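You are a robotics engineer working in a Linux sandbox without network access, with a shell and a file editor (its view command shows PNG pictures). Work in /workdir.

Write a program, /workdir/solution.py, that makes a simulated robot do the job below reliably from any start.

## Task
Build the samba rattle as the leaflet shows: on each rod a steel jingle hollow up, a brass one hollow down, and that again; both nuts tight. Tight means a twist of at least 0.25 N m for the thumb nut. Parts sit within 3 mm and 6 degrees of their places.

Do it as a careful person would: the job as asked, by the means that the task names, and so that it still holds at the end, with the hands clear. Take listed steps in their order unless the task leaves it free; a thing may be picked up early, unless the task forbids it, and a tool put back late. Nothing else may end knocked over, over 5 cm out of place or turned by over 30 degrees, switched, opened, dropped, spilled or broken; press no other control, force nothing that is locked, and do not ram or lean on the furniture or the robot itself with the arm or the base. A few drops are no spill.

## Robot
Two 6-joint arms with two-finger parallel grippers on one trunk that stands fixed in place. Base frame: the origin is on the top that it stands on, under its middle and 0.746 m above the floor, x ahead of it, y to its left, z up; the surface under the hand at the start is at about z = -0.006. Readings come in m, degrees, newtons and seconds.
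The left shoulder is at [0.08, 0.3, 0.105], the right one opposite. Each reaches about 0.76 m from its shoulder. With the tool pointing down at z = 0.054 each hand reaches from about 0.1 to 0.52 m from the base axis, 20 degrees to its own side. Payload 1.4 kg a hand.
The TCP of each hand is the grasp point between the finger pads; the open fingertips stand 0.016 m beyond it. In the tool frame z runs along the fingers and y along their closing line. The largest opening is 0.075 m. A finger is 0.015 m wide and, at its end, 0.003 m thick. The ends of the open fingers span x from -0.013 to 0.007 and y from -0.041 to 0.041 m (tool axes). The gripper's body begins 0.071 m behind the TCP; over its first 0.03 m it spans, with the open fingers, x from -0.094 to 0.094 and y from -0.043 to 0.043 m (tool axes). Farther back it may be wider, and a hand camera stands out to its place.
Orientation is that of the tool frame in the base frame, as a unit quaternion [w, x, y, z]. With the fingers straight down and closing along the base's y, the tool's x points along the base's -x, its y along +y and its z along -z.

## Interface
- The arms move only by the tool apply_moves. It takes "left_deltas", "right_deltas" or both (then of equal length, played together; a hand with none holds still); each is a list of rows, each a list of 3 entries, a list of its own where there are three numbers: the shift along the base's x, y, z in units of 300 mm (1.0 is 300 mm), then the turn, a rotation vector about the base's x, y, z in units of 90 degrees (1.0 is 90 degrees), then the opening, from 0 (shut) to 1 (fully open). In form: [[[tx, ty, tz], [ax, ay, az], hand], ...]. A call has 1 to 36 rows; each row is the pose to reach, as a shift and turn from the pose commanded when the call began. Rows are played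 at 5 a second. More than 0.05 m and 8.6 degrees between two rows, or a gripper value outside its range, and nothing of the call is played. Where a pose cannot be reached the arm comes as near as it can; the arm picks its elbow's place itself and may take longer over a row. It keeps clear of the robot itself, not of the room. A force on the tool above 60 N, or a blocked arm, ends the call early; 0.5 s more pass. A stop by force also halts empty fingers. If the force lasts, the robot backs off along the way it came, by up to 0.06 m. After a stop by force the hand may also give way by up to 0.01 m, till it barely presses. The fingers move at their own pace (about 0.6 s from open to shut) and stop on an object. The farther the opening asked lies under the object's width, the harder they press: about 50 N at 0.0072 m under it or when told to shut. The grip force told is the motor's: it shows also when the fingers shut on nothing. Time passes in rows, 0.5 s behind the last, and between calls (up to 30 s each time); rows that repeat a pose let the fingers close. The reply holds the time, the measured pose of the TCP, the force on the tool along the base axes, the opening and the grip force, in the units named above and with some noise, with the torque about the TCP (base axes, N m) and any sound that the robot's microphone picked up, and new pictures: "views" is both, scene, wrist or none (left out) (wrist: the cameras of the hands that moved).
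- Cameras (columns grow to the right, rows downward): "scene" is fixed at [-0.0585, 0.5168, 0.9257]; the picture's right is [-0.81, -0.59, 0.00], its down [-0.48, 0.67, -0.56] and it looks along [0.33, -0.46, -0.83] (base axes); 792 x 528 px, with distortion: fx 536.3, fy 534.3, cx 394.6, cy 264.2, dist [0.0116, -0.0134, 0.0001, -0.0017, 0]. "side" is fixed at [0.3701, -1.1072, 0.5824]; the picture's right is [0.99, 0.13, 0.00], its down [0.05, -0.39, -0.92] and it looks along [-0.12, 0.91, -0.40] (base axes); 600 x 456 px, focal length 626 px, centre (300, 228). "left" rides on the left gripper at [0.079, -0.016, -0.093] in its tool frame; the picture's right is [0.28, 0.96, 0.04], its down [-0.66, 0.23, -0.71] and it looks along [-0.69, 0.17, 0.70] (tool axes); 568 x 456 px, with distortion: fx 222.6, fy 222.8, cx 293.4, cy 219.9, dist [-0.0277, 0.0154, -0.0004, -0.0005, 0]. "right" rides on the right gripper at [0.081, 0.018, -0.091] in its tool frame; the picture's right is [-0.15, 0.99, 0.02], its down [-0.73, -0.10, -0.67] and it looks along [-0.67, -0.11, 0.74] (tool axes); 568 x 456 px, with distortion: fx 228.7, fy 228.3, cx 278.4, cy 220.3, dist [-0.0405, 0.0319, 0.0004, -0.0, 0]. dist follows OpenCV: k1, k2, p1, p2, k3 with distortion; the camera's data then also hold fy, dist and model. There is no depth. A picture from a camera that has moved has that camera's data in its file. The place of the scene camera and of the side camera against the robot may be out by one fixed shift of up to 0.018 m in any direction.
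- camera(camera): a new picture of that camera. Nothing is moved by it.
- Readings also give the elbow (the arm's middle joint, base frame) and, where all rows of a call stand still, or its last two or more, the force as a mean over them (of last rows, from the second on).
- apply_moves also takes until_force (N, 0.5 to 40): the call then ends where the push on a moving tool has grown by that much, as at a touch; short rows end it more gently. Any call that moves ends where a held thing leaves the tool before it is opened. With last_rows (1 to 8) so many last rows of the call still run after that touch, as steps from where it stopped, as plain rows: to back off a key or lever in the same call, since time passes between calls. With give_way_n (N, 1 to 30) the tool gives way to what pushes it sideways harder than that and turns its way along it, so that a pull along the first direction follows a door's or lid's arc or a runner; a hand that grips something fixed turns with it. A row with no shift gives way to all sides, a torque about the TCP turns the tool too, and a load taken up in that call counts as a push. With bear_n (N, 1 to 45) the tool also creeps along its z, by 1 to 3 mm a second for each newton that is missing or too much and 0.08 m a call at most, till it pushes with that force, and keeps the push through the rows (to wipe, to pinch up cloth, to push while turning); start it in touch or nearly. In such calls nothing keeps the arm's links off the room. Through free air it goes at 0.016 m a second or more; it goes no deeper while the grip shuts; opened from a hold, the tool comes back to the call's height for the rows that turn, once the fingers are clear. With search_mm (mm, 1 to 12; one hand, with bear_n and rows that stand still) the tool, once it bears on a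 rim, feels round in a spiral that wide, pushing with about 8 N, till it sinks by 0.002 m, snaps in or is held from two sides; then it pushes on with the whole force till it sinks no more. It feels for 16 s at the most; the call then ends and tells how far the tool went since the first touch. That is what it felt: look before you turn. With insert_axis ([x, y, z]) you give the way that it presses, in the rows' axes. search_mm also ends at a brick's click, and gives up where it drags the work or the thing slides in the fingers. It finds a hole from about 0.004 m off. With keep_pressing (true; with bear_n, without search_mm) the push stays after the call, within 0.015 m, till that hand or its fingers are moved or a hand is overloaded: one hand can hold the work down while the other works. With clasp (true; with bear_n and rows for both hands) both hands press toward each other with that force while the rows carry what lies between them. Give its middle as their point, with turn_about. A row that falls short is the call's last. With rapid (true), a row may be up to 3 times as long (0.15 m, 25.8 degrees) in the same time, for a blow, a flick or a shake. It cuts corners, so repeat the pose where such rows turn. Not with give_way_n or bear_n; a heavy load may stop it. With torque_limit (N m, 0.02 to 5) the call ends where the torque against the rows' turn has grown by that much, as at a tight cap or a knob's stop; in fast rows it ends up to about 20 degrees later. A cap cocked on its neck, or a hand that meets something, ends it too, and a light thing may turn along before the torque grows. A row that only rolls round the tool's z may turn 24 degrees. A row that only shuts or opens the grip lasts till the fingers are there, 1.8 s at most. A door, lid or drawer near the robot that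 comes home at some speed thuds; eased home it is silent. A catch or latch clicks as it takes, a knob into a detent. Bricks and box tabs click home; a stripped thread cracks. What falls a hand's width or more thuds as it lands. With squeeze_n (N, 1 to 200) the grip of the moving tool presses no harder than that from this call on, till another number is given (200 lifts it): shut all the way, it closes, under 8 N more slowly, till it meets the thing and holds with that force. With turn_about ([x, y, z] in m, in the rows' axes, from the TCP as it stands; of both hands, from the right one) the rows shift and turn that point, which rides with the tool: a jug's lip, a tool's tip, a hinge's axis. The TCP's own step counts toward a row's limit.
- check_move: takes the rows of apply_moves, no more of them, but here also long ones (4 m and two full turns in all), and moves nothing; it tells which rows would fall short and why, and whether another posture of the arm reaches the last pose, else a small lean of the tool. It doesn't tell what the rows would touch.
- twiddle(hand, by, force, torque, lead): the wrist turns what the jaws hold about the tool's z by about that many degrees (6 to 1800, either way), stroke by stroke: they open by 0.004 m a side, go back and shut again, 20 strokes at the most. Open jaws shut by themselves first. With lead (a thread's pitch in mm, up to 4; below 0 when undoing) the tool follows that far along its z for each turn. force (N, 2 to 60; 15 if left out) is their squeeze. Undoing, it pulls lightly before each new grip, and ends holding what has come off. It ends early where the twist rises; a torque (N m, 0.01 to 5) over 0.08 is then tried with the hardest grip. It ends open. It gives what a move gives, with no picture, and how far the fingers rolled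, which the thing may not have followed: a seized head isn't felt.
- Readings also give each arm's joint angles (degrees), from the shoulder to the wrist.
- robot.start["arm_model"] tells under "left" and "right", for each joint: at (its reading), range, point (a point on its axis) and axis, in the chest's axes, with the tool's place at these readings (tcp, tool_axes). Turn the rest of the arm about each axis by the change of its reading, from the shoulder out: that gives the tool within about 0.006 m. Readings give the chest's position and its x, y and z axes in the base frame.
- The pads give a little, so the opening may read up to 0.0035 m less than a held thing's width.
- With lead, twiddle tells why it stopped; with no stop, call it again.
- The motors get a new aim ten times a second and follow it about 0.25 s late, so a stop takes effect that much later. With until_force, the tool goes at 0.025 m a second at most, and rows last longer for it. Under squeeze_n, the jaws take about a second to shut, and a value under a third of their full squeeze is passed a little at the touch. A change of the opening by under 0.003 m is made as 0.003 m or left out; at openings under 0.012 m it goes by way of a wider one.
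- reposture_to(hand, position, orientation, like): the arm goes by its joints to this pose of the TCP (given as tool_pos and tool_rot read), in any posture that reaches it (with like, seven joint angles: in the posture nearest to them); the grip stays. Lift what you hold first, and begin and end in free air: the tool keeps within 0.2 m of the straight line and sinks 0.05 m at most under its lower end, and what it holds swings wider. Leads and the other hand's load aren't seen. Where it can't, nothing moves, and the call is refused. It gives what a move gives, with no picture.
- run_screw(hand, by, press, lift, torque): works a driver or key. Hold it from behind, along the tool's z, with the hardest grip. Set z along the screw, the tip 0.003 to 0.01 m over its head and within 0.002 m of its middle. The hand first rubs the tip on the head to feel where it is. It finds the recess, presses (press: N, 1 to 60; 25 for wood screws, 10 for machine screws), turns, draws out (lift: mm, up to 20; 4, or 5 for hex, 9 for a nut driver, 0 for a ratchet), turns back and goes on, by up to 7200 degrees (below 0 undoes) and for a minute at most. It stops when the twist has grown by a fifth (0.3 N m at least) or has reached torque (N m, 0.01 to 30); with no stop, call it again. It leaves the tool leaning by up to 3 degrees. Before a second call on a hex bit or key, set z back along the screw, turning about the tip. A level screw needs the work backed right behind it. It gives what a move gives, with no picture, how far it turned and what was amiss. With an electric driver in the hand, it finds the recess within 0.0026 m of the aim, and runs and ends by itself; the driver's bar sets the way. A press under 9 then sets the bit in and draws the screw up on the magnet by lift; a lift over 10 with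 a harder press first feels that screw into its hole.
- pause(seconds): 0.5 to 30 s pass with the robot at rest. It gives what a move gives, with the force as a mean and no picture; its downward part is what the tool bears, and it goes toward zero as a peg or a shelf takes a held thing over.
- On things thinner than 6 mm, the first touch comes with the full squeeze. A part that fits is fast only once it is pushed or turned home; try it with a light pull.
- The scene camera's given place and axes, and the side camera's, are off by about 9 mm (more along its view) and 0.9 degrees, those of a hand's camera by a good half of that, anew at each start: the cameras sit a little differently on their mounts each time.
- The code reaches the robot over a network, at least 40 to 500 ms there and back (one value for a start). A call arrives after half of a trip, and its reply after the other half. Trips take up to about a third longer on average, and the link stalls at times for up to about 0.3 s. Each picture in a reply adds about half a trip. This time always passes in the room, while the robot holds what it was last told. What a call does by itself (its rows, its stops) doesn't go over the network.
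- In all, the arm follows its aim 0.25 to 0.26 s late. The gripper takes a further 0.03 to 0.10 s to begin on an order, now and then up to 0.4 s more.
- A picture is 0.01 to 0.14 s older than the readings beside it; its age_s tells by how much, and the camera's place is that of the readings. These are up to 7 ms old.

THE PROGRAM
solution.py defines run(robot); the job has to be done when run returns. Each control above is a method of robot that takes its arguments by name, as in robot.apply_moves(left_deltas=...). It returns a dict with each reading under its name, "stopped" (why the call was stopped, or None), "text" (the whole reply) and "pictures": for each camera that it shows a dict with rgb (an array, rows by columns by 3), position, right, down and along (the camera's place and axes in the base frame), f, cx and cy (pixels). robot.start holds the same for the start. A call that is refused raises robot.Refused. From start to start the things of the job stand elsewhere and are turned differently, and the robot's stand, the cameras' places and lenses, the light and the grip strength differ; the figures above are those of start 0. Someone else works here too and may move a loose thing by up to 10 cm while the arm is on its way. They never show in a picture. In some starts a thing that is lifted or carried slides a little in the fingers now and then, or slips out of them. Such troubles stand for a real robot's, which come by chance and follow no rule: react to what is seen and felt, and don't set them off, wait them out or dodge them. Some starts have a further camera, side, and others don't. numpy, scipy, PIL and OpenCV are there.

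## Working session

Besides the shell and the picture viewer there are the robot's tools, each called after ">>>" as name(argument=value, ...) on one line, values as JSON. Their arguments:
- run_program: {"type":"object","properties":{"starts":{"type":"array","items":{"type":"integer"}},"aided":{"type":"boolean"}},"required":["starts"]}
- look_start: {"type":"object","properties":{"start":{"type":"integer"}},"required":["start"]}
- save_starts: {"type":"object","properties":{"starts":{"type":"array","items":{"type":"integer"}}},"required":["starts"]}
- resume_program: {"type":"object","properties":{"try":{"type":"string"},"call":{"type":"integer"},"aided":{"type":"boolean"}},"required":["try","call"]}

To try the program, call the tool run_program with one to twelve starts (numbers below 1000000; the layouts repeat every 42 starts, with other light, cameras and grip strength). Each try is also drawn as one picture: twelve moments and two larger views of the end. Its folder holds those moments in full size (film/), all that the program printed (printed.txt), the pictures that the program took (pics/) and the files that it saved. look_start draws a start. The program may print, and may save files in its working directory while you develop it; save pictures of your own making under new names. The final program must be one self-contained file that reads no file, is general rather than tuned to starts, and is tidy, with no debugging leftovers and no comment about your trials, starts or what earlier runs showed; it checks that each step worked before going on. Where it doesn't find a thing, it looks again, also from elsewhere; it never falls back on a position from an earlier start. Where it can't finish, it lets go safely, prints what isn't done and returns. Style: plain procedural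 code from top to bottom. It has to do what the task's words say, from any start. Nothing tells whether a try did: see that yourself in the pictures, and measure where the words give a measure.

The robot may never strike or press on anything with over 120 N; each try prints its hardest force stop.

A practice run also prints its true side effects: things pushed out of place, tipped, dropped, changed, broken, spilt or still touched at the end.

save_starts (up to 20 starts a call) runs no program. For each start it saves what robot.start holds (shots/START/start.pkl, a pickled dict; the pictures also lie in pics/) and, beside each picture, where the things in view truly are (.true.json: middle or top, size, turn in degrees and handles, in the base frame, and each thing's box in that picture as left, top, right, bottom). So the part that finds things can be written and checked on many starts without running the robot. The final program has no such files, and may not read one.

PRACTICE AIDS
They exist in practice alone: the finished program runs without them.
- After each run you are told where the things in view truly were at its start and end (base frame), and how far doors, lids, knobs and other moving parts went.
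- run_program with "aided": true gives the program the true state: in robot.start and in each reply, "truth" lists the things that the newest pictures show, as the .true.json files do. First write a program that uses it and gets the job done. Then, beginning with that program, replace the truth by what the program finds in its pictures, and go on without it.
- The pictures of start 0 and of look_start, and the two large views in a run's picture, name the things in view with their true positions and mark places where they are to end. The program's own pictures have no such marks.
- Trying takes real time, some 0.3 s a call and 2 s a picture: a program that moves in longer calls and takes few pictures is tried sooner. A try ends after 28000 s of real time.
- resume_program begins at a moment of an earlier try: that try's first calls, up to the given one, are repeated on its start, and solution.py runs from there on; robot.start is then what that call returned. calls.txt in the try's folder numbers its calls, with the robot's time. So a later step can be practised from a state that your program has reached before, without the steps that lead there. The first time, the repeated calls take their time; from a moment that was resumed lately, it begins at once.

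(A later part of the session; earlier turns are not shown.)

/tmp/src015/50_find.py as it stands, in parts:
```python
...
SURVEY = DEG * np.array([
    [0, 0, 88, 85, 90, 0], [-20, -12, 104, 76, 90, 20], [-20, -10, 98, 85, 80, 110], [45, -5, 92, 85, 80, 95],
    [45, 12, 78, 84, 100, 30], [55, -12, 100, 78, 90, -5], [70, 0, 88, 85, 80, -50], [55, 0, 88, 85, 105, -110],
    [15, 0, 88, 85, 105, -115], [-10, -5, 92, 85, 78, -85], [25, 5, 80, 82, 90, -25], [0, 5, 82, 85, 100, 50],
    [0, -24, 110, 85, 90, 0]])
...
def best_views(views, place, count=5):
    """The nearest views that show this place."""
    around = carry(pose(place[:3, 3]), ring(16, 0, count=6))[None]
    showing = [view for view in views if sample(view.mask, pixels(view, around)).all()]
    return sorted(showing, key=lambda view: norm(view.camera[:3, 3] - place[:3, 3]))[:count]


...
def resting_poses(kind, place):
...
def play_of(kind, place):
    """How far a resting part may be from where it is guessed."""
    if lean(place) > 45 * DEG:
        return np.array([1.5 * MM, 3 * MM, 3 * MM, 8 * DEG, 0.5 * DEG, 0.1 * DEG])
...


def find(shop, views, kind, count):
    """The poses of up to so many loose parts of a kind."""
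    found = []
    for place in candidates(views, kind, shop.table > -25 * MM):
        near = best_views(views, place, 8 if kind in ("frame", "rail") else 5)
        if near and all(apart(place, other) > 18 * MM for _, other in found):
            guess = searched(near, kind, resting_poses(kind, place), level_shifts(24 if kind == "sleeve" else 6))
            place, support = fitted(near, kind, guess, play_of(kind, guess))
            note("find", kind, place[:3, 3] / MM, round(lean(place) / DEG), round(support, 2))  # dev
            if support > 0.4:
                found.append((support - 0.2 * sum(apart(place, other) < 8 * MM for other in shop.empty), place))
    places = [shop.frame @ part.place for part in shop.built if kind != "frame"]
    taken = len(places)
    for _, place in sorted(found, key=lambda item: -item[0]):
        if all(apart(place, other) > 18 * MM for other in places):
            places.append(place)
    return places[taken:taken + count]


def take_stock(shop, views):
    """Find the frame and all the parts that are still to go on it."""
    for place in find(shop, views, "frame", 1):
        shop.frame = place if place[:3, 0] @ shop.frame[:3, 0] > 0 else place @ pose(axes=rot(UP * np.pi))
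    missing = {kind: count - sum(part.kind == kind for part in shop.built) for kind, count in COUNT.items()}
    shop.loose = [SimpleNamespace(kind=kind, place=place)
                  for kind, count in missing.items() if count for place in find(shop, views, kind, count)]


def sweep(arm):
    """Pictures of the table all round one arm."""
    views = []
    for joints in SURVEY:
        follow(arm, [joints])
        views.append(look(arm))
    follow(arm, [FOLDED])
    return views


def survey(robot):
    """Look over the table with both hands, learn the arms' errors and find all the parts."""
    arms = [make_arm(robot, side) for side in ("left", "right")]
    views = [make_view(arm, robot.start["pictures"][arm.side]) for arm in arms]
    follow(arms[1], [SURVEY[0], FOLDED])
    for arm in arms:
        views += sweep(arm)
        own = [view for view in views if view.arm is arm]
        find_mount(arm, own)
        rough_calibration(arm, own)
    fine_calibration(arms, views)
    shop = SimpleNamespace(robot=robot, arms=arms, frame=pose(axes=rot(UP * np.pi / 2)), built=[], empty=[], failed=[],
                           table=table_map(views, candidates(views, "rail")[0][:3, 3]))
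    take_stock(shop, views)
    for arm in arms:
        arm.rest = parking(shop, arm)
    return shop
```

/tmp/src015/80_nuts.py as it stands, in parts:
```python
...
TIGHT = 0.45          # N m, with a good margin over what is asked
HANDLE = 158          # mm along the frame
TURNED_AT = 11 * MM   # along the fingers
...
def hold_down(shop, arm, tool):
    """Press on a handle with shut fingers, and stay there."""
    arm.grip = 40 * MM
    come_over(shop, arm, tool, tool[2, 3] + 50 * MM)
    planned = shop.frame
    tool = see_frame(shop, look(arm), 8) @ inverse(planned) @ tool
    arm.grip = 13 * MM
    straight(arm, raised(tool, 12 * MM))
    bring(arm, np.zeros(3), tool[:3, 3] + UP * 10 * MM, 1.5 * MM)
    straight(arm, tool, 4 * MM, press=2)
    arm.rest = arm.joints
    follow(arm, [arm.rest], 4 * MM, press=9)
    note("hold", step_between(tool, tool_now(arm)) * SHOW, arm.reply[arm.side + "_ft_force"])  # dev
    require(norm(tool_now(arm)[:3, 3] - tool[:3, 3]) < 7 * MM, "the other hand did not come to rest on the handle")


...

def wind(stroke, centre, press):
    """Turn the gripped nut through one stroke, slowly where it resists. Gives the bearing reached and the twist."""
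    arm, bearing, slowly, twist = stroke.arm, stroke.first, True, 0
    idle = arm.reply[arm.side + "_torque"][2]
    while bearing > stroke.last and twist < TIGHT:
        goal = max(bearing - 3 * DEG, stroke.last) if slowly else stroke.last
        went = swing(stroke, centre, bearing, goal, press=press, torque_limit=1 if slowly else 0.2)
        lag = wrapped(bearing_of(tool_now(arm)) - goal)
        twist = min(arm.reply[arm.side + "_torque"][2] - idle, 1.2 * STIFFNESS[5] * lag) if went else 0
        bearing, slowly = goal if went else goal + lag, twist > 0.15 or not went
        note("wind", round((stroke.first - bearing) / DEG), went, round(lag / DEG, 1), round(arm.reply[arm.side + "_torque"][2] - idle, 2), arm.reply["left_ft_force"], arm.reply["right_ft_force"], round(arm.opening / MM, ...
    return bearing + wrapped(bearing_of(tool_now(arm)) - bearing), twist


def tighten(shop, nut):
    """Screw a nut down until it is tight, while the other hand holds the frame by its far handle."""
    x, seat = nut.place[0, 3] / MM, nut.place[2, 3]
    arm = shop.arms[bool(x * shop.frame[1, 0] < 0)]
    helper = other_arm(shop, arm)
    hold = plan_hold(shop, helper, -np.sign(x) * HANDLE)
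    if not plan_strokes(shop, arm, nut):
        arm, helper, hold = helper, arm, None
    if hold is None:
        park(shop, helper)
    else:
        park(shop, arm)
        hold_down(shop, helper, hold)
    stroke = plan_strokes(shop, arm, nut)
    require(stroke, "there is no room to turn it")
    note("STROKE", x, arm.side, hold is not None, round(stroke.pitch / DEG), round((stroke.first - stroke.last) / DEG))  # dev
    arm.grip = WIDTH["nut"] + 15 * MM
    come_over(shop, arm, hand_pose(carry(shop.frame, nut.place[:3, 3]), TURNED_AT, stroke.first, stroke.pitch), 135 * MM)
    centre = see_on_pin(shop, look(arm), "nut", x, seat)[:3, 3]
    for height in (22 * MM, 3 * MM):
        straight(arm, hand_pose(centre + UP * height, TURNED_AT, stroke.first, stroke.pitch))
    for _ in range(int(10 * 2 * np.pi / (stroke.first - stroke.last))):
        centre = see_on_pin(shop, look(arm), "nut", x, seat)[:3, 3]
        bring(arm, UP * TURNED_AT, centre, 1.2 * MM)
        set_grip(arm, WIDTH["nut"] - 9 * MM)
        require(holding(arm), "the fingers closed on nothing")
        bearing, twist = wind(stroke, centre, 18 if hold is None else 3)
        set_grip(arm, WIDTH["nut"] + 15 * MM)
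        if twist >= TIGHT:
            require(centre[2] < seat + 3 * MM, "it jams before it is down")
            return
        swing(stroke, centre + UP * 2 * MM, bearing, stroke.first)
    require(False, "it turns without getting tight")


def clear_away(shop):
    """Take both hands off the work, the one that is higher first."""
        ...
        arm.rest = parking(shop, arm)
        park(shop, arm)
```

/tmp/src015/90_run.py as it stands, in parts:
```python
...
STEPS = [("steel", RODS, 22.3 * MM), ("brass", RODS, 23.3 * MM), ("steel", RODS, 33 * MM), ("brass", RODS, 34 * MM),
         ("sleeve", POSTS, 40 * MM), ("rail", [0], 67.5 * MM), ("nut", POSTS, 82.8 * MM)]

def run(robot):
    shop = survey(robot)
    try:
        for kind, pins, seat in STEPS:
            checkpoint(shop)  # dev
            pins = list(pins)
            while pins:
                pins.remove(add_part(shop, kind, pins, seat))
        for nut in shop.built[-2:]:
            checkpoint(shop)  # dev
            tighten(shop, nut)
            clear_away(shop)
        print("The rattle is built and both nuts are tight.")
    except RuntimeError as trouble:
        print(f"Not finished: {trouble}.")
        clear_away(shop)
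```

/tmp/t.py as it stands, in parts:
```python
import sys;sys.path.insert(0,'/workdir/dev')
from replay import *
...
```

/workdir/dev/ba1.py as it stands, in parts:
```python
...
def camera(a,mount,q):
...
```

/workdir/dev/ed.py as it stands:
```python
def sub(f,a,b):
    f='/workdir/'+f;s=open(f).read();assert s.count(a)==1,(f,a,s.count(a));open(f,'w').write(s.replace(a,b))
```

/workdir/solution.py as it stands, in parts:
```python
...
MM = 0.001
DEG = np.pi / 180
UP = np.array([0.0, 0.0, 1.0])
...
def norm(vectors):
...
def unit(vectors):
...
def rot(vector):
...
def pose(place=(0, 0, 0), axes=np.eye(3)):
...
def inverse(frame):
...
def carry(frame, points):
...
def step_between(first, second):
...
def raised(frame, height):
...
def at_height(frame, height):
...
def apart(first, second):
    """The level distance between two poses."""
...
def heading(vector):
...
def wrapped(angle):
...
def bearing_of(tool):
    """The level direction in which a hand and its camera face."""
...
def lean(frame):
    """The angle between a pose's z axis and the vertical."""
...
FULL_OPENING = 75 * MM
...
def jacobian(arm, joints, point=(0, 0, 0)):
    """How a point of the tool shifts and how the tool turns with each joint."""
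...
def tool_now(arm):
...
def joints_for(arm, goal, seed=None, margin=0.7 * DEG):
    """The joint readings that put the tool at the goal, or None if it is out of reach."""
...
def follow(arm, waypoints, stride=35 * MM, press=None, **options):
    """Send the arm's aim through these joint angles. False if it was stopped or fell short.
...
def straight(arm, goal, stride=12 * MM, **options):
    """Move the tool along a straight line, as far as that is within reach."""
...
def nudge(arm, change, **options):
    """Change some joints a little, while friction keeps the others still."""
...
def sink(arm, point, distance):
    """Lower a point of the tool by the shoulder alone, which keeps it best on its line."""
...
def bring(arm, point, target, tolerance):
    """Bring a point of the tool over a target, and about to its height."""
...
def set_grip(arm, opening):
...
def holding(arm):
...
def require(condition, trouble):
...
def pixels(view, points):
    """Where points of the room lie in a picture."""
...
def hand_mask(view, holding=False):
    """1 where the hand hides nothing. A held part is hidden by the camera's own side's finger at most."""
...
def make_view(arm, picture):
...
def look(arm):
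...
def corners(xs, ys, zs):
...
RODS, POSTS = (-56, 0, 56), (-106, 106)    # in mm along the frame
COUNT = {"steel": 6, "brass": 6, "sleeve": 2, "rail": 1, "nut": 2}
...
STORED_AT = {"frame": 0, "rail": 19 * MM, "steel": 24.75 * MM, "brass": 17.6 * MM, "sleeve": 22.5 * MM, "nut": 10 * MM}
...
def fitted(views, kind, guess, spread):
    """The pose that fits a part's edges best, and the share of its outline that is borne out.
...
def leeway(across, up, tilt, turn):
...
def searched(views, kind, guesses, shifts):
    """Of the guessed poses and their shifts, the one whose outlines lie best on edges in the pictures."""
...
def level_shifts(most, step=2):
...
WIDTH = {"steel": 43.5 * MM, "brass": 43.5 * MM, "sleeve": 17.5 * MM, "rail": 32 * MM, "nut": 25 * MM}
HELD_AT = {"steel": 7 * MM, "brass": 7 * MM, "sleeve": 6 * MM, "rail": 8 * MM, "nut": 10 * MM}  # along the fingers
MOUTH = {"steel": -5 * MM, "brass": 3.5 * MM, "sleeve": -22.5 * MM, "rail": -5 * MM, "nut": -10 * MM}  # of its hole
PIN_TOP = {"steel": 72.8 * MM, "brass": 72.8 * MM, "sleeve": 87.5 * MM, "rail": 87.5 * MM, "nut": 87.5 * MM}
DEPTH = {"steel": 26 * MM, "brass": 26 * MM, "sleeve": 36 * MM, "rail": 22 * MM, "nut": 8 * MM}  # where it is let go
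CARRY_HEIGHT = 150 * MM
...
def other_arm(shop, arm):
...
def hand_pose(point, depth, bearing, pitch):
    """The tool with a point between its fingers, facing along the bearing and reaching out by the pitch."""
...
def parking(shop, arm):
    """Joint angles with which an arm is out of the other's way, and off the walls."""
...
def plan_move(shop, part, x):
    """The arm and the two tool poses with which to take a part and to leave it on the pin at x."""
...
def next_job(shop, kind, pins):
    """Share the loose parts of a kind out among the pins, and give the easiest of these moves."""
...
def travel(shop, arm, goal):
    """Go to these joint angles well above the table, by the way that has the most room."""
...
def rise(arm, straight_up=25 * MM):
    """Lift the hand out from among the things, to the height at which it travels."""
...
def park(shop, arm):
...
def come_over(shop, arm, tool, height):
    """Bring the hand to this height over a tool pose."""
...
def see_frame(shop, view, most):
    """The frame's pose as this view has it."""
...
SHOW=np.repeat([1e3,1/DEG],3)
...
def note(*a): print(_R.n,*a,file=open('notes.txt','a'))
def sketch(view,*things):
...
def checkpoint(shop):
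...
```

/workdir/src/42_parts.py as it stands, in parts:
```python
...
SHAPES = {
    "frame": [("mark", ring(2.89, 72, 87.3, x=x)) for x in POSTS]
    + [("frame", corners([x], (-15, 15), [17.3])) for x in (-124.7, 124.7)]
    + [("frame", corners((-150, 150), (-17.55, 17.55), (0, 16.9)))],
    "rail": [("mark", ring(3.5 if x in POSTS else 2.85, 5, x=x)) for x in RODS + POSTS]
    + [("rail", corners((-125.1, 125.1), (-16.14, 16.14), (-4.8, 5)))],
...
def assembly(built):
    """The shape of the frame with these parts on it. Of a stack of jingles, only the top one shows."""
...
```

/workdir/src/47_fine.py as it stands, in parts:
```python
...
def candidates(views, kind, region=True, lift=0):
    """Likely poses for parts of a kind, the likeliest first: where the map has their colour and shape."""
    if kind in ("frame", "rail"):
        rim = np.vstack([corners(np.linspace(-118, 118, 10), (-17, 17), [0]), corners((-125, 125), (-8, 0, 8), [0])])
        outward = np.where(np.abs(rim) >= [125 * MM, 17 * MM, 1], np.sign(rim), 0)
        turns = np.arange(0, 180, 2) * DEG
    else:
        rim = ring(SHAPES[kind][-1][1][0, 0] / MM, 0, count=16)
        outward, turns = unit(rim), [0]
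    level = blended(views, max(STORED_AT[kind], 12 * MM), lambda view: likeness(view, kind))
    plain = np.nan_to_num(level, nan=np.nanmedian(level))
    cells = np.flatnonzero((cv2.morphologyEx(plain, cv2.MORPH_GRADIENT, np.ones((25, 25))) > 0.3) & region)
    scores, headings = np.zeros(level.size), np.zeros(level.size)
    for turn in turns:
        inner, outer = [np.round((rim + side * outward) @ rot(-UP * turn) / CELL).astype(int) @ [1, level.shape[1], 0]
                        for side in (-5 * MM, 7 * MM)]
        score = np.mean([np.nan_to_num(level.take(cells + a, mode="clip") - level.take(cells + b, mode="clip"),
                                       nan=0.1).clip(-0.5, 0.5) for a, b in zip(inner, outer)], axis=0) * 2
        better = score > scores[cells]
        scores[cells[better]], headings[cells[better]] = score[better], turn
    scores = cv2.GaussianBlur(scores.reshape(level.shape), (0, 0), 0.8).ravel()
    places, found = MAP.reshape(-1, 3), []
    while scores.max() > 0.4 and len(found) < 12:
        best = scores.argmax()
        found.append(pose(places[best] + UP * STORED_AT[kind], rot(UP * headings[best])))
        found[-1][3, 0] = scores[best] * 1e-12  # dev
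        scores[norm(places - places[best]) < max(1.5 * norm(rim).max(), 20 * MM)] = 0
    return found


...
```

```bash
cd /workdir && python3 - <<'E'
exec(open('dev/ed.py').read())
sub('src/47_fine.py','max(STORED_AT[kind], 12 * MM), lambda','max(STORED_AT[kind], 12 * MM) + lift, lambda')
s=open('src/50_find.py').read()
a=s.index('def find(');b=s.index('def sweep')
s=s[:a]+'''def find(shop, views, kind, count):
    """The poses of up to so many loose parts of a kind."""
    found, pins = [], [shop.frame @ pose([x * MM, 0, 0]) for x in RODS + POSTS]
    for place in candidates(views, kind, shop.table > -25 * MM):
        near = best_views(views, place, 8 if kind == "rail" else 5)
        if near and all(apart(place, other) > 18 * MM for _, other in found):
            guess = searched(near, SHAPES[kind], resting_poses(kind, place), level_shifts(24 if kind == "sleeve" else 6))
            place, support = fitted(near, SHAPES[kind], guess, play_of(kind, guess))
            note("find", kind, place[:3, 3] / MM, round(lean(place) / DEG), round(support, 2))  # dev
            if support > 0.4 and all(apart(place, pin) > 8 * MM for pin in pins):
                found.append((support - 0.2 * sum(apart(place, other) < 8 * MM for other in shop.empty), place))
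    places = []
    for _, place in sorted(found, key=lambda item: -item[0]):
        if all(apart(place, other) > 16 * MM for other in places):
            places.append(place)
    return places[:count]


def find_frame(shop, views, guesses, along, across):
    """Find the frame within so many mm of one of the guesses, and give its pose as these views have it."""
    shape, best = assembly(shop.built), (None, 0.25)
    shifts = corners(np.arange(-along, along + 1, 2), np.arange(-across, across + 1), [0])
    for guess in guesses:
        near = best_views(views, guess, 8) or views
        guess = searched(near, shape, [guess], shifts @ guess[:3, :3].T)
        best = max(best, fitted(near, shape, guess, leeway(2, 1.2, 0.25, 1)), key=lambda fit: fit[1])
    place = best[0]
    require(place is not None, "the frame is not where it was")
    if place[:3, 0] @ shop.frame[:3, 0] < 0:
        place = place @ pose(axes=rot(UP * np.pi))
    note("frame", step_between(shop.frame, place) * SHOW, round(best[1], 2))  # dev
    sketch(views[-1], (list(shop.built), place))  # dev
    shop.frame = pose(place[:3, 3] * [1, 1, 0], rot(UP * heading(place[:3, 0])))
    return place


def seek_frame(shop, views):
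    """Find the frame anywhere on the table, by its bar or by the rail on top of it."""
    railed = any(part.kind == "rail" for part in shop.built)
    places = candidates(views, "frame")[:2] + (candidates(views, "rail", lift=50 * MM)[:2] if railed else [])
    turned = [place @ pose(axes=rot(UP * np.pi * (place[:3, 0] @ shop.frame[:3, 0] < 0))) for place in places]
    find_frame(shop, views, [at_height(place, 0) for place in turned] + [shop.frame] * bool(shop.built), 30, 8)


def take_stock(shop, views):
    """Find all the parts that are still to go on the frame."""
    missing = {kind: count - sum(part.kind == kind for part in shop.built) for kind, count in COUNT.items()}
    shop.loose = [SimpleNamespace(kind=kind, place=place)
                  for kind, count in missing.items() if count for place in find(shop, views, kind, count)]


'''+s[b:]
s=s.replace('''    if place[:3, 0] @ shop.frame[:3, 0] < 0:
        place = place @ pose(axes=rot(UP * np.pi))
''','')
s=s.replace('''    views = [make_view(arm, robot.start''','''    arms[0].other, arms[1].other = arms[1], arms[0]
    views = [make_view(arm, robot.start''').replace('''    take_stock(shop, views)
    for arm''','''    seek_frame(shop, views)
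    take_stock(shop, views)
    for arm''')
open('src/50_find.py','w').write(s)
E
cat > src/70_work.py <<'E'


# ---------------------------------------------------------------- close looks

def see_part(arm, part, most):
    """Look at a loose part again and correct its place by up to so many mm. Gives how well it was seen."""
    view, shape = look(arm), SHAPES[part.kind]
    guess = searched([view], shape, [part.place], level_shifts(most, 1))
    place, support = fitted([view], shape, guess, play_of(part.kind, guess))
    note("part", step_between(part.place, place) * SHOW, round(support, 2))  # dev
    sketch(view, (part.kind, place))  # dev
    if support > 0.2:
        part.place = place
    return support


def see_held(job, view):
    """Find how the part sits in the fingers, and blank it out of the view."""
    inner = SimpleNamespace(**{**vars(view), "mask": hand_mask(view, holding=True)})
    shape, gripped = SHAPES[job.kind], view.tool @ job.first_grasp
    across = unit(np.cross(gripped[:3, 3] - view.camera[:3, 3], view.tool[:3, 1]))
    guesses = [gripped @ pose(axes=rot([0, tilt * DEG, 0])) for tilt in (0, -4, 4, -9, 9, -15, 15)]
    guess = searched([inner], shape, guesses, np.arange(-10, 10.1, 0.5)[:, None] * MM * across)
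    slide = 1 * MM + 0.4 * norm(guess[:3, 3] - gripped[:3, 3])
    spread = np.array([slide, 0.25 * MM, slide, 0.5 * DEG, 3 * DEG, (15 if job.kind == "nut" else 0.5) * DEG])
    place, support = fitted([inner], shape, guess, spread)
    if support > 0.2:
        job.grasp = inverse(view.tool) @ place
    note("held", step_between(job.first_grasp, inverse(view.tool) @ place) * SHOW, round(lean(place) / DEG, 1), round(support, 2))  # dev
    sketch(view, (job.kind, view.tool @ job.grasp))  # dev
    outline = pixels(view, carry(view.tool @ job.grasp, np.clip(shape[-1][1], -0.08, 0.13)))
    cv2.fillConvexPoly(view.mask, cv2.convexHull(outline.round().astype(np.int32)), 0)


def see_on_pin(views, frame, kind, x, seat):
    """The pose of a part that should be on the pin at x, at its seat or higher up, or None."""
    guess = frame @ pose([x * MM, 0, seat])
    near, heights = best_views(views, guess) or views, np.arange(-1, (PIN_TOP[kind] - MOUTH[kind] - seat) / MM)
    guess = searched(near, SHAPES[kind], [raised(guess, up * MM) for up in heights[1::3]], corners(*[(-1, 0, 1)] * 3))
    place, support = fitted(near, SHAPES[kind], guess, leeway(0.3, 1.5, 2, 15 if kind == "nut" else 0.5))
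    note("on pin", step_between(frame @ pose([x * MM, 0, seat]), place) * SHOW, round(support, 2))  # dev
    sketch(views[-1], (kind, place))  # dev
    return place if support > 0.25 else None


def is_seated(shop, views, job, seat):
    """Whether the part is seen down on its pin. If so, it counts as built."""
    part = SimpleNamespace(kind=job.kind, place=pose([job.x * MM, 0, seat]))
    frame = find_frame(shop, views, [shop.frame], 8, 6)
    place = see_on_pin(views, frame, job.kind, job.x, seat)
    seated = place is not None and (inverse(frame) @ place)[2, 3] < seat + 4 * MM
    shop.built += [part] * bool(seated)
    return seated


def look_over(shop):
    """Pictures of the whole table from the hands that are empty, in which the frame is found anew."""
    views = []
    for arm in shop.arms:
        if holding(arm):
            views.append(look(arm))
    for arm in shop.arms:
        if not holding(arm):
            rise(arm)
            park(shop, arm.other)
            arm.grip, arm.load = FULL_OPENING, np.zeros((0, 4))
            travel(shop, arm, SURVEY[0])
            views += sweep(arm)
    seek_frame(shop, views)
    return views


# ---------------------------------------------------------------- taking and fitting parts

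# Where a part is tried on its pin: in mm along the camera's view, and for the rail's far end also across it.
PECKS = MM * np.array([[0, 0], [0, 1.5], [-1.2, 0], [0, -1.5], [1.2, 0], [0, 0], [-1.2, 1.5], [1.2, -1.5], [-2.4, 0],
                       [2.4, 0], [0, 2.8], [-1.2, -1.5], [1.2, 1.5], [0, -2.8], [-3.6, 0], [3.6, 0]])
BLUR = 0.6 * MM    # a held part looks this much nearer than it is


def take(shop, job):
    """Pick the part up, and note its pose in the tool frame."""
    arm, part, kind = job.arm, job.part, job.kind
    point = UP * HELD_AT[kind]
    park(shop, arm.other)
    arm.grip = WIDTH[kind] + 30 * MM
    come_over(shop, arm, job.take, job.take[2, 3] + 50 * MM)
    if see_part(arm, part, 12) < 0.35:
        shop.empty.append(part.place)
        raise RuntimeError("it is not where it was")
    arm.grip = WIDTH[kind] + 13 * MM
    job.take = pose(part.place[:3, 3] - carry(job.take, point)) @ job.take
    straight(arm, raised(job.take, 38 * MM))
    bring(arm, point, part.place[:3, 3] + UP * 38 * MM, 2 * MM)
    require(apart(tool_now(arm), job.take) < 4 * MM, "the hand did not get over it")
    straight(arm, job.take, 6 * MM)
    require(tool_now(arm)[2, 3] < job.take[2, 3] + 8 * MM, "the fingers met something")
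    see_part(arm, part, 3)
    bring(arm, point, part.place[:3, 3], 1 * MM)
    set_grip(arm, WIDTH[kind] - 8 * MM)
    require(holding(arm), "the fingers closed on nothing")
    tool = tool_now(arm)
    job.grasp = job.first_grasp = inverse(tool) @ pose(part.place[:3, 3], rot(UP * bearing_of(tool)))
    job.grasp[1, 3] = 0
    note("gripped", round(arm.opening / MM, 1), arm.reply[arm.side + "_grip_force"], job.grasp[:3, 3] / MM)  # dev
    shop.loose = [other for other in shop.loose if other is not part]
    if kind == "rail":
        arm.load = np.c_[carry(job.grasp, corners((-110, -60, 60, 110), [0], [0])), np.full(4, 20 * MM)]
    rise(arm)


def gauge(shop, job, along=4, across=3):
    """Measure the held part and the pin's tip. The rail hides the frame, except in a wide look."""
    require(holding(job.arm), "it slipped out of the fingers")
    view = look(job.arm)
    see_held(job, view)
    job.mouth = carry(job.grasp, [BLUR * (job.kind != "rail"), 0, MOUTH[job.kind]])
    if job.kind != "rail" or along > 4:
        job.frame = find_frame(shop, [view], [shop.frame], along, across)
    job.tip = carry(job.frame, [job.x * MM, 0, PIN_TOP[job.kind]])
    return view


def depth_on_pin(job):
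    return job.tip[2] - carry(tool_now(job.arm), job.mouth)[2]


def tipping(job):
    """How far the part has turned in the fingers."""
    return lean(inverse(job.first_grasp) @ job.grasp)


def hovering(job, gap):
    """The tool pose that has the held part level, with its hole this far over the pin."""
    bearing = bearing_of(job.leave)
    if job.kind == "rail":
        bearing += wrapped(2 * (heading(job.frame[:3, 0]) - bearing)) / 2
    upright = (job.grasp if job.kind == "rail" or tipping(job) > 4 * DEG else job.first_grasp)[:3, 2]
    for extra in np.arange(0, 16, 2) * DEG:
        axes = hand_pose(job.tip, 0, bearing, np.arctan2(-upright[0], -upright[2]) + extra)[:3, :3]
        tool = pose(job.tip + UP * gap - axes @ job.mouth, axes)
        if job.kind == "rail" or joints_for(job.arm, tool) is not None:
            break
    return tool


def line_up(shop, job, aside, turn):
    """Bring the hole close over the pin's tip, or this far aside of where the tip is seen."""
    arm = job.arm
    for _ in range(4):
        tool = gauge(shop, job).tool
        levers = jacobian(arm, arm.joints, job.mouth)
        target = job.tip + aside + levers[:3, 1] / levers[2, 1] * 4 * MM
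        miss = target - carry(tool, job.mouth)
        skew = wrapped(2 * (heading(job.frame[:3, 0]) + turn - heading((tool @ job.grasp)[:3, 0]))) / 2
        skew *= job.kind == "rail"
        note("miss", miss / MM, round(skew / DEG, 2))  # dev
        if norm(miss[:2]) < 0.6 * MM and abs(miss[2]) < 2 * MM and abs(skew) < 0.25 * DEG:
            return
        if abs(skew) > 0.15 * DEG:
            nudge(arm, skew / levers[5, 5] * np.eye(6)[5])
        bring(arm, job.mouth, target, 0.4 * MM)


def sight_past_rail(shop, job):
    """Hold the rail aside for a look at the frame."""
    aside = rot(UP * bearing_of(job.leave)) @ [-95 * MM, -55 * MM * np.sign(job.arm.mount[1, 3]), 45 * MM]
    straight(job.arm, raised(job.leave, 45 * MM))
    straight(job.arm, pose(aside) @ job.leave)
    gauge(shop, job, 100, 8)
    straight(job.arm, hovering(job, 20 * MM))


def thread_on(shop, job):
    """Get the pin's tip into the held part's hole, by light pecks."""
    arm, planned, error = job.arm, shop.frame, np.zeros(3)
    ahead = rot(UP * bearing_of(job.leave))
    park(shop, arm.other)
    come_over(shop, arm, job.leave, CARRY_HEIGHT)
    for count, (along, across) in enumerate(PECKS * [1, job.kind == "rail"]):
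        if job.kind == "rail" and count % 5 == 0:
            sight_past_rail(shop, job)
        elif count == 0:
            gauge(shop, job, 100, 8)
        require(apart(shop.frame, planned) < 14 * MM, "the frame has moved")
        require(tipping(job) < 14 * DEG, "it has tipped in the fingers")
        if depth_on_pin(job) < -12 * MM or lean(tool_now(arm) @ job.grasp) > 6 * DEG:
            straight(arm, hovering(job, 11 * MM))
        line_up(shop, job, error + ahead @ [along, across / 2, 0], across / (212 * MM))
        sink(arm, job.mouth, 10 * MM - error[2] - depth_on_pin(job))
        ray = job.tip - gauge(shop, job).camera[:3, 3]
        note("sunk", (job.tip - carry(tool_now(arm), job.mouth)) @ ahead / MM, arm.reply[arm.side + "_ft_force"])  # dev
        if depth_on_pin(job) > 5 * MM:
            return
        if job.kind != "rail":    # a touch at an unexpected height shows that the distance was misjudged
            error = -0.5 * np.clip(depth_on_pin(job), -2 * MM, 2 * MM) * unit(ray) / min(unit(ray)[2], -0.6)
        sink(arm, job.mouth, -5 * MM)
    raise RuntimeError("it did not go on")


def slide_down(job):
    """Lower the threaded part along its pin, with small hops where it catches."""
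    arm = job.arm
    bottom = raised(tool_now(arm), depth_on_pin(job) - DEPTH[job.kind])
    for hop in range(12):
        aside = pose(rot(UP * 2.4 * hop) @ [0.4 * MM * np.sqrt(hop), 0, 0])
        if hop:
            straight(arm, aside @ at_height(bottom, tool_now(arm)[2, 3] + 3 * MM), press=0)
        straight(arm, aside @ bottom, 6 * MM, press=1)
        note("down", (job.tip - carry(tool_now(arm), job.mouth)) / MM, arm.reply[arm.side + "_ft_force"])  # dev
        if depth_on_pin(job) > DEPTH[job.kind] - 3.5 * MM or not holding(arm):
            return
    require(job.kind != "rail", "it catches on the posts")


def let_go(arm, kind):
    set_grip(arm, WIDTH[kind] + 13 * MM)
    arm.load = np.zeros((0, 4))
    rise(arm, 45 * MM)


def put_back(shop, job):
    """Bring the held part down where it was taken."""
    arm, centre = job.arm, job.grasp[:3, 3]
    park(shop, arm.other)
    come_over(shop, arm, job.take, job.take[2, 3] + 40 * MM)
    straight(arm, raised(job.take, 20 * MM))
    for along in PECKS[:, 0]:
        bring(arm, centre, job.part.place[:3, 3] + rot(UP * bearing_of(job.take)) @ [along, 0, 15 * MM], 0.4 * MM)
        straight(arm, raised(tool_now(arm), -15 * MM), 4 * MM, press=0)
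        note("back", (carry(tool_now(arm), centre) - job.part.place[:3, 3]) / MM)  # dev
        if carry(tool_now(arm), centre)[2] < job.part.place[2, 3] + 3 * MM:
            return


def succeeds(what, step, *arguments):
    """Do a step, and say what went wrong if it fails."""
    try:
        step(*arguments)
    except RuntimeError as trouble:
        print(f"{what}: {trouble}")
        note("TROUBLE", trouble)  # dev
        return False
    return True


def put_on(shop, job):
    thread_on(shop, job)
    slide_down(job)


def deliver(shop, job):
    """Bring a part down on its pin, from another side if need be, or else back to where it was."""
    take(shop, job)
    for attempt in range(3):
        planned = shop.frame
        if succeeds(job.kind, put_on, shop, job) or not holding(job.arm):
            return
        rise(job.arm, 45 * MM)
        shop.failed.append((job.arm, job.leave))
        look_over(shop)
        job.leave = plan_move(shop, job.part, job.x, [job.arm], [job.pitch]).leave
        if job.leave is None or tipping(job) > 10 * DEG:
            break
    put_back(shop, job)


def add_part(shop, kind, pins, seat):
    """Put a loose part of this kind on one of the pins, and tell on which."""
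    for _ in range(5):
        job = next_job(shop, kind, pins)
        if job:
            note("PLAN", kind, job.x, job.arm.side, job.dbg)  # dev
            delivered = succeeds(kind, deliver, shop, job)
            let_go(job.arm, kind)
            if delivered and succeeds(kind, lambda: require(is_seated(shop, [look(job.arm)], job, seat), "it is not on the frame")):
                return job.x
            shop.failed.append((job.arm, job.take))
        checkpoint(shop)  # dev
        views = look_over(shop)
        seated = job and is_seated(shop, views, job, seat)
        take_stock(shop, views)
        if seated:
            return job.x
    raise RuntimeError(f"a {kind} could not be fitted")
E
python3 - <<'E'
exec(open('/workdir/dev/ed.py').read())
f='src/80_nuts.py'
sub(f,'see_frame(shop, look(arm), 8) @','find_frame(shop, [look(arm)], [planned], 12, 8) @')
sub(f,'''    follow(arm, [arm.rest], 4 * MM, press=9)
''','''    follow(arm, [arm.rest], 4 * MM, press=HOLD)
''')
sub(f,'HANDLE = 158 ','HOLD = 10             # N on the handle\nNUT_SEAT = 82.8 * MM  # where a nut ends\nHANDLE = 158 ')
sub(f,'''def wind(stroke, centre, press):''','''def wind(stroke, centre, held):''')
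sub(f,'''press=press, torque_limit=1 if slowly else 0.2)
''','''press=3 if held else 18, torque_limit=1 if slowly else 0.2)
        if held and not went:    # a stop also ends the other hand's push
            follow(arm.other, [arm.other.rest], 4 * MM, press=HOLD)
''')
sub(f,'wind(stroke, centre, 18 if hold is None else 3)','wind(stroke, centre, hold is not None)')
sub(f,'''        note("wind"''','''        resisted = (resisted + 3 * DEG) * slowly
        require(resisted < 75 * DEG, "the frame or the fingers give way")
        note("wind"''')
sub(f,'arm, bearing, slowly, twist = stroke.arm, stroke.first, True, 0','arm, bearing, slowly, twist, resisted = stroke.arm, stroke.first, True, 0, 0')
sub(f,'x, seat = nut.place[0, 3] / MM, nut.place[2, 3]','x = nut.place[0, 3] / MM')
sub(f,'helper = other_arm(shop, arm)','helper = arm.other')
s=open('/workdir/'+f).read().replace('see_on_pin(shop, look(arm), "nut", x, seat)[:3, 3]','see_nut(shop, arm, nut)').replace('centre[2] < seat + 3 * MM','nut.place[2, 3] < NUT_SEAT + 3 * MM')
s=s.replace('def tighten(','''def see_nut(shop, arm, nut):
    """The middle of a nut on its post."""
    views = [look(arm)]
    frame = find_frame(shop, views, [shop.frame], 6, 5)
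    place = see_on_pin(views, frame, "nut", nut.place[0, 3] / MM, NUT_SEAT)
    require(place is not None, "it is not on its post")
    nut.place = at_height(nut.place, (inverse(frame) @ place)[2, 3])
    return place[:3, 3]


def tighten(''')
open('/workdir/'+f,'w').write(s)
sub('src/90_run.py','("nut", POSTS, 82.8 * MM)','("nut", POSTS, 89.3 * MM)')
sub('src/90_run.py','''        for nut in shop.built[-2:]:
            checkpoint(shop)  # dev
            tighten(shop, nut)
            clear_away(shop)
''','''        for nut in shop.built[-2:] + shop.built[-2:-1]:
            checkpoint(shop)  # dev
            for attempt in range(4):
                tight = succeeds("nut", tighten, shop, nut)
                clear_away(shop)
                if tight:
                    break
                look_over(shop)
            require(tight, "a nut is not tight")
''')
sub(f,'''        arm.rest = parking(shop, arm)
''','''        if holding(arm):
            set_grip(arm, arm.opening + 15 * MM)
        arm.rest = parking(shop, arm)
''')
E
./build.sh; cat /tmp/t.py; python3 -m pyflakes solution.py 2>/dev/null | head
```

```text
import sys;sys.path.insert(0,'/workdir/dev')
from replay import *
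import os;os.chdir('/tmp')
exec(open('/workdir/solution.py').read())
try: run(Replay('010_start0'))
except End as e: print('end',e)
```

```bash
cd /workdir && python3 - <<'E'
exec(open('dev/ed.py').read())
s=open('src/70_work.py').read()
a=s.index('def is_seated');b=s.index('def look_over')
s=s[:a]+'''def check_seat(shop, views):
    """Make sure that the newest part is down on its pin."""
    part, frame = shop.built[-1], seek_frame(shop, views)
    place = see_on_pin(views, frame, part.kind, part.place[0, 3] / MM, part.place[2, 3])
    require(place is not None, "it is not on the frame")
    require((inverse(frame @ part.place) @ place)[2, 3] < 4 * MM, "it is not down")


'''+s[b:]
s=s.replace('''    """Pictures of the whole table from the hands that are empty, in which the frame is found anew."""
    views = []
    for arm in shop.arms:
        if holding(arm):
            views.append(look(arm))
''','''    """Pictures of the whole table. A hand that holds something only looks from where it is."""
    views = [look(arm) for arm in shop.arms if holding(arm)]
''').replace('''    seek_frame(shop, views)
    return views''','''    return views''')
s=s.replace('''        planned = shop.frame
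        if succeeds(job.kind, put_on, shop, job) or not holding(job.arm):
            return
''','''        if succeeds(job.kind, put_on, shop, job):
            return
        require(holding(job.arm), "it has to be found again")
''').replace('''        look_over(shop)
        job.leave''','''        seek_frame(shop, look_over(shop))
        job.leave''').replace('''            break
    put_back(shop, job)
''','''            break
    put_back(shop, job)
    raise RuntimeError("it was put back")
''')
a=s.index('def add_part')
s=s[:a]+'''def add_part(shop, kind, pins, seat):
    """Put a loose part of this kind on one of the pins, and tell on which."""
    for _ in range(5):
        job = next_job(shop, kind, pins)
        if job is None:
            views = look_over(shop)
        else:
            note("PLAN", kind, job.x, job.arm.side, job.dbg)  # dev
            delivered = succeeds(kind, deliver, shop, job)
            let_go(job.arm, kind)
            shop.built.append(SimpleNamespace(kind=kind, place=pose([job.x * MM, 0, seat])))
            if delivered and succeeds(kind, check_seat, shop, [look(job.arm)]):
                return job.x
            views = look_over(shop)
            if succeeds(kind, check_seat, shop, views):
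                return job.x
            shop.built.pop()
            shop.failed.append((job.arm, job.take))
        take_stock(shop, views)
        checkpoint(shop)  # dev
    raise RuntimeError(f"a {kind} could not be fitted")
'''
open('src/70_work.py','w').write(s)
s=open('src/50_find.py').read()
a=s.index('def seek_frame');b=s.index('    missing = {')
s=s[:a]+'''def seek_frame(shop, views):
    """Find the frame where it was or, from many views, anywhere: by its bar or by the rail on top of it."""
    places = [shop.frame] if shop.built else []
    if len(views) > 1:
        places += candidates(views, "frame")[:2]
        if any(part.kind == "rail" for part in shop.built):
            places += candidates(views, "rail", lift=50 * MM)[:2]
    turned = [place @ pose(axes=rot(UP * np.pi * (place[:3, 0] @ shop.frame[:3, 0] < 0))) for place in places]
    return find_frame(shop, views, [at_height(place, 0) for place in turned], 20, 8)


def take_stock(shop, views):
    """Find the frame and all the parts that are still to go on it."""
    seek_frame(shop, views)
'''+s[b:]
s=s.replace('''    seek_frame(shop, views)
    take_stock(shop, views)
''','''    take_stock(shop, views)
''')
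open('src/50_find.py','w').write(s)
sub('src/90_run.py','                look_over(shop)','                seek_frame(shop, look_over(shop))')
E
./build.sh; rm -f /tmp/notes.txt; sed -i 's/010_start0/015_start0/' /tmp/t.py; time python3 /tmp/t.py; grep -v find /tmp/notes.txt | cut -c1-120
```

```text
cpu 42
end 78
55 frame [330.18 110.41  -0.2    0.01  -0.1   -0.96] 0.87
55 checkpoint
55 PLAN steel 56 left (0, 0.0, 0.0)
59 part [ 0.92 -0.28 -0.5   0.09 -0.95 -0.31] 0.88
62 part [-0.58  0.05 -0.81  0.5   0.15 -0.08] 0.83
63 nudge [ 0.    0.29  0.   -0.29 -0.    0.  ] [-0.06  0.7  -0.04 -0.12  0.02 -0.05] [ 0.14  0.09  0.27 -0.17  0.2   0.1
64 nudge [ 0.   -0.36  0.   -0.   -0.    0.  ] [-0.06 -0.09  0.01  0.08 -0.1   0.01] [ 0.12 -0.19  0.25 -0.16  0.18  0.1
65 nudge [-0.   -0.35  0.   -0.16 -0.    0.  ] [ 0.02 -0.16 -0.08 -0.29 -0.02  0.01] [ 0.11 -0.37  0.22 -0.14  0.16  0.1
66 gripped 41.1 39.6 [0.4  0.   6.09]
70 held [-0.43  0.05 -0.49  0.14  0.52 -0.01] 0.5 0.57
70 frame [-1.2   1.93 -0.9   0.    0.04  0.12] 0.85
72 held [-0.75  0.13 -0.2   0.26  0.89  0.01] 0.7 0.85
72 frame [ 0.68 -2.37 -0.58 -0.03 -0.07 -0.11] 0.85
72 miss [-0.19 -1.23 -5.97] -0.0
73 nudge [-0.    1.18  0.   -0.22 -0.38  0.  ] [ 0.04  1.52  0.06 -0.57 -0.37  0.02] [ 0.06  0.14 -0.17 -0.07  0.1   0.0
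74 nudge [-0.   -0.35  0.    0.32 -0.16  0.  ] [ 0.03 -0.08 -0.04  0.45 -0.36  0.02] [ 0.06 -0.13 -0.15 -0.06  0.09  0.0
75 nudge [-0.   -0.28  0.   -0.    0.19  0.  ] [-0.03 -0.03 -0.04 -0.39  0.32 -0.01] [ 0.05 -0.38 -0.14 -0.06  0.08  0.0
76 nudge [-0.   -0.24  0.    0.33 -0.    0.  ] [-0.04 -0.66 -0.02  0.2  -0.09 -0.08] [ 0.04 -0.34 -0.12  0.07  0.07  0.0
77 nudge [-0.    0.42  0.    0.18 -0.    0.  ] [ 0.06  0.07  0.07 -0.01  0.01  0.08] [ 0.04  0.   -0.11  0.26  0.06  0.0
real	0m40.710s
user	0m36.032s
sys	0m5.688s
```

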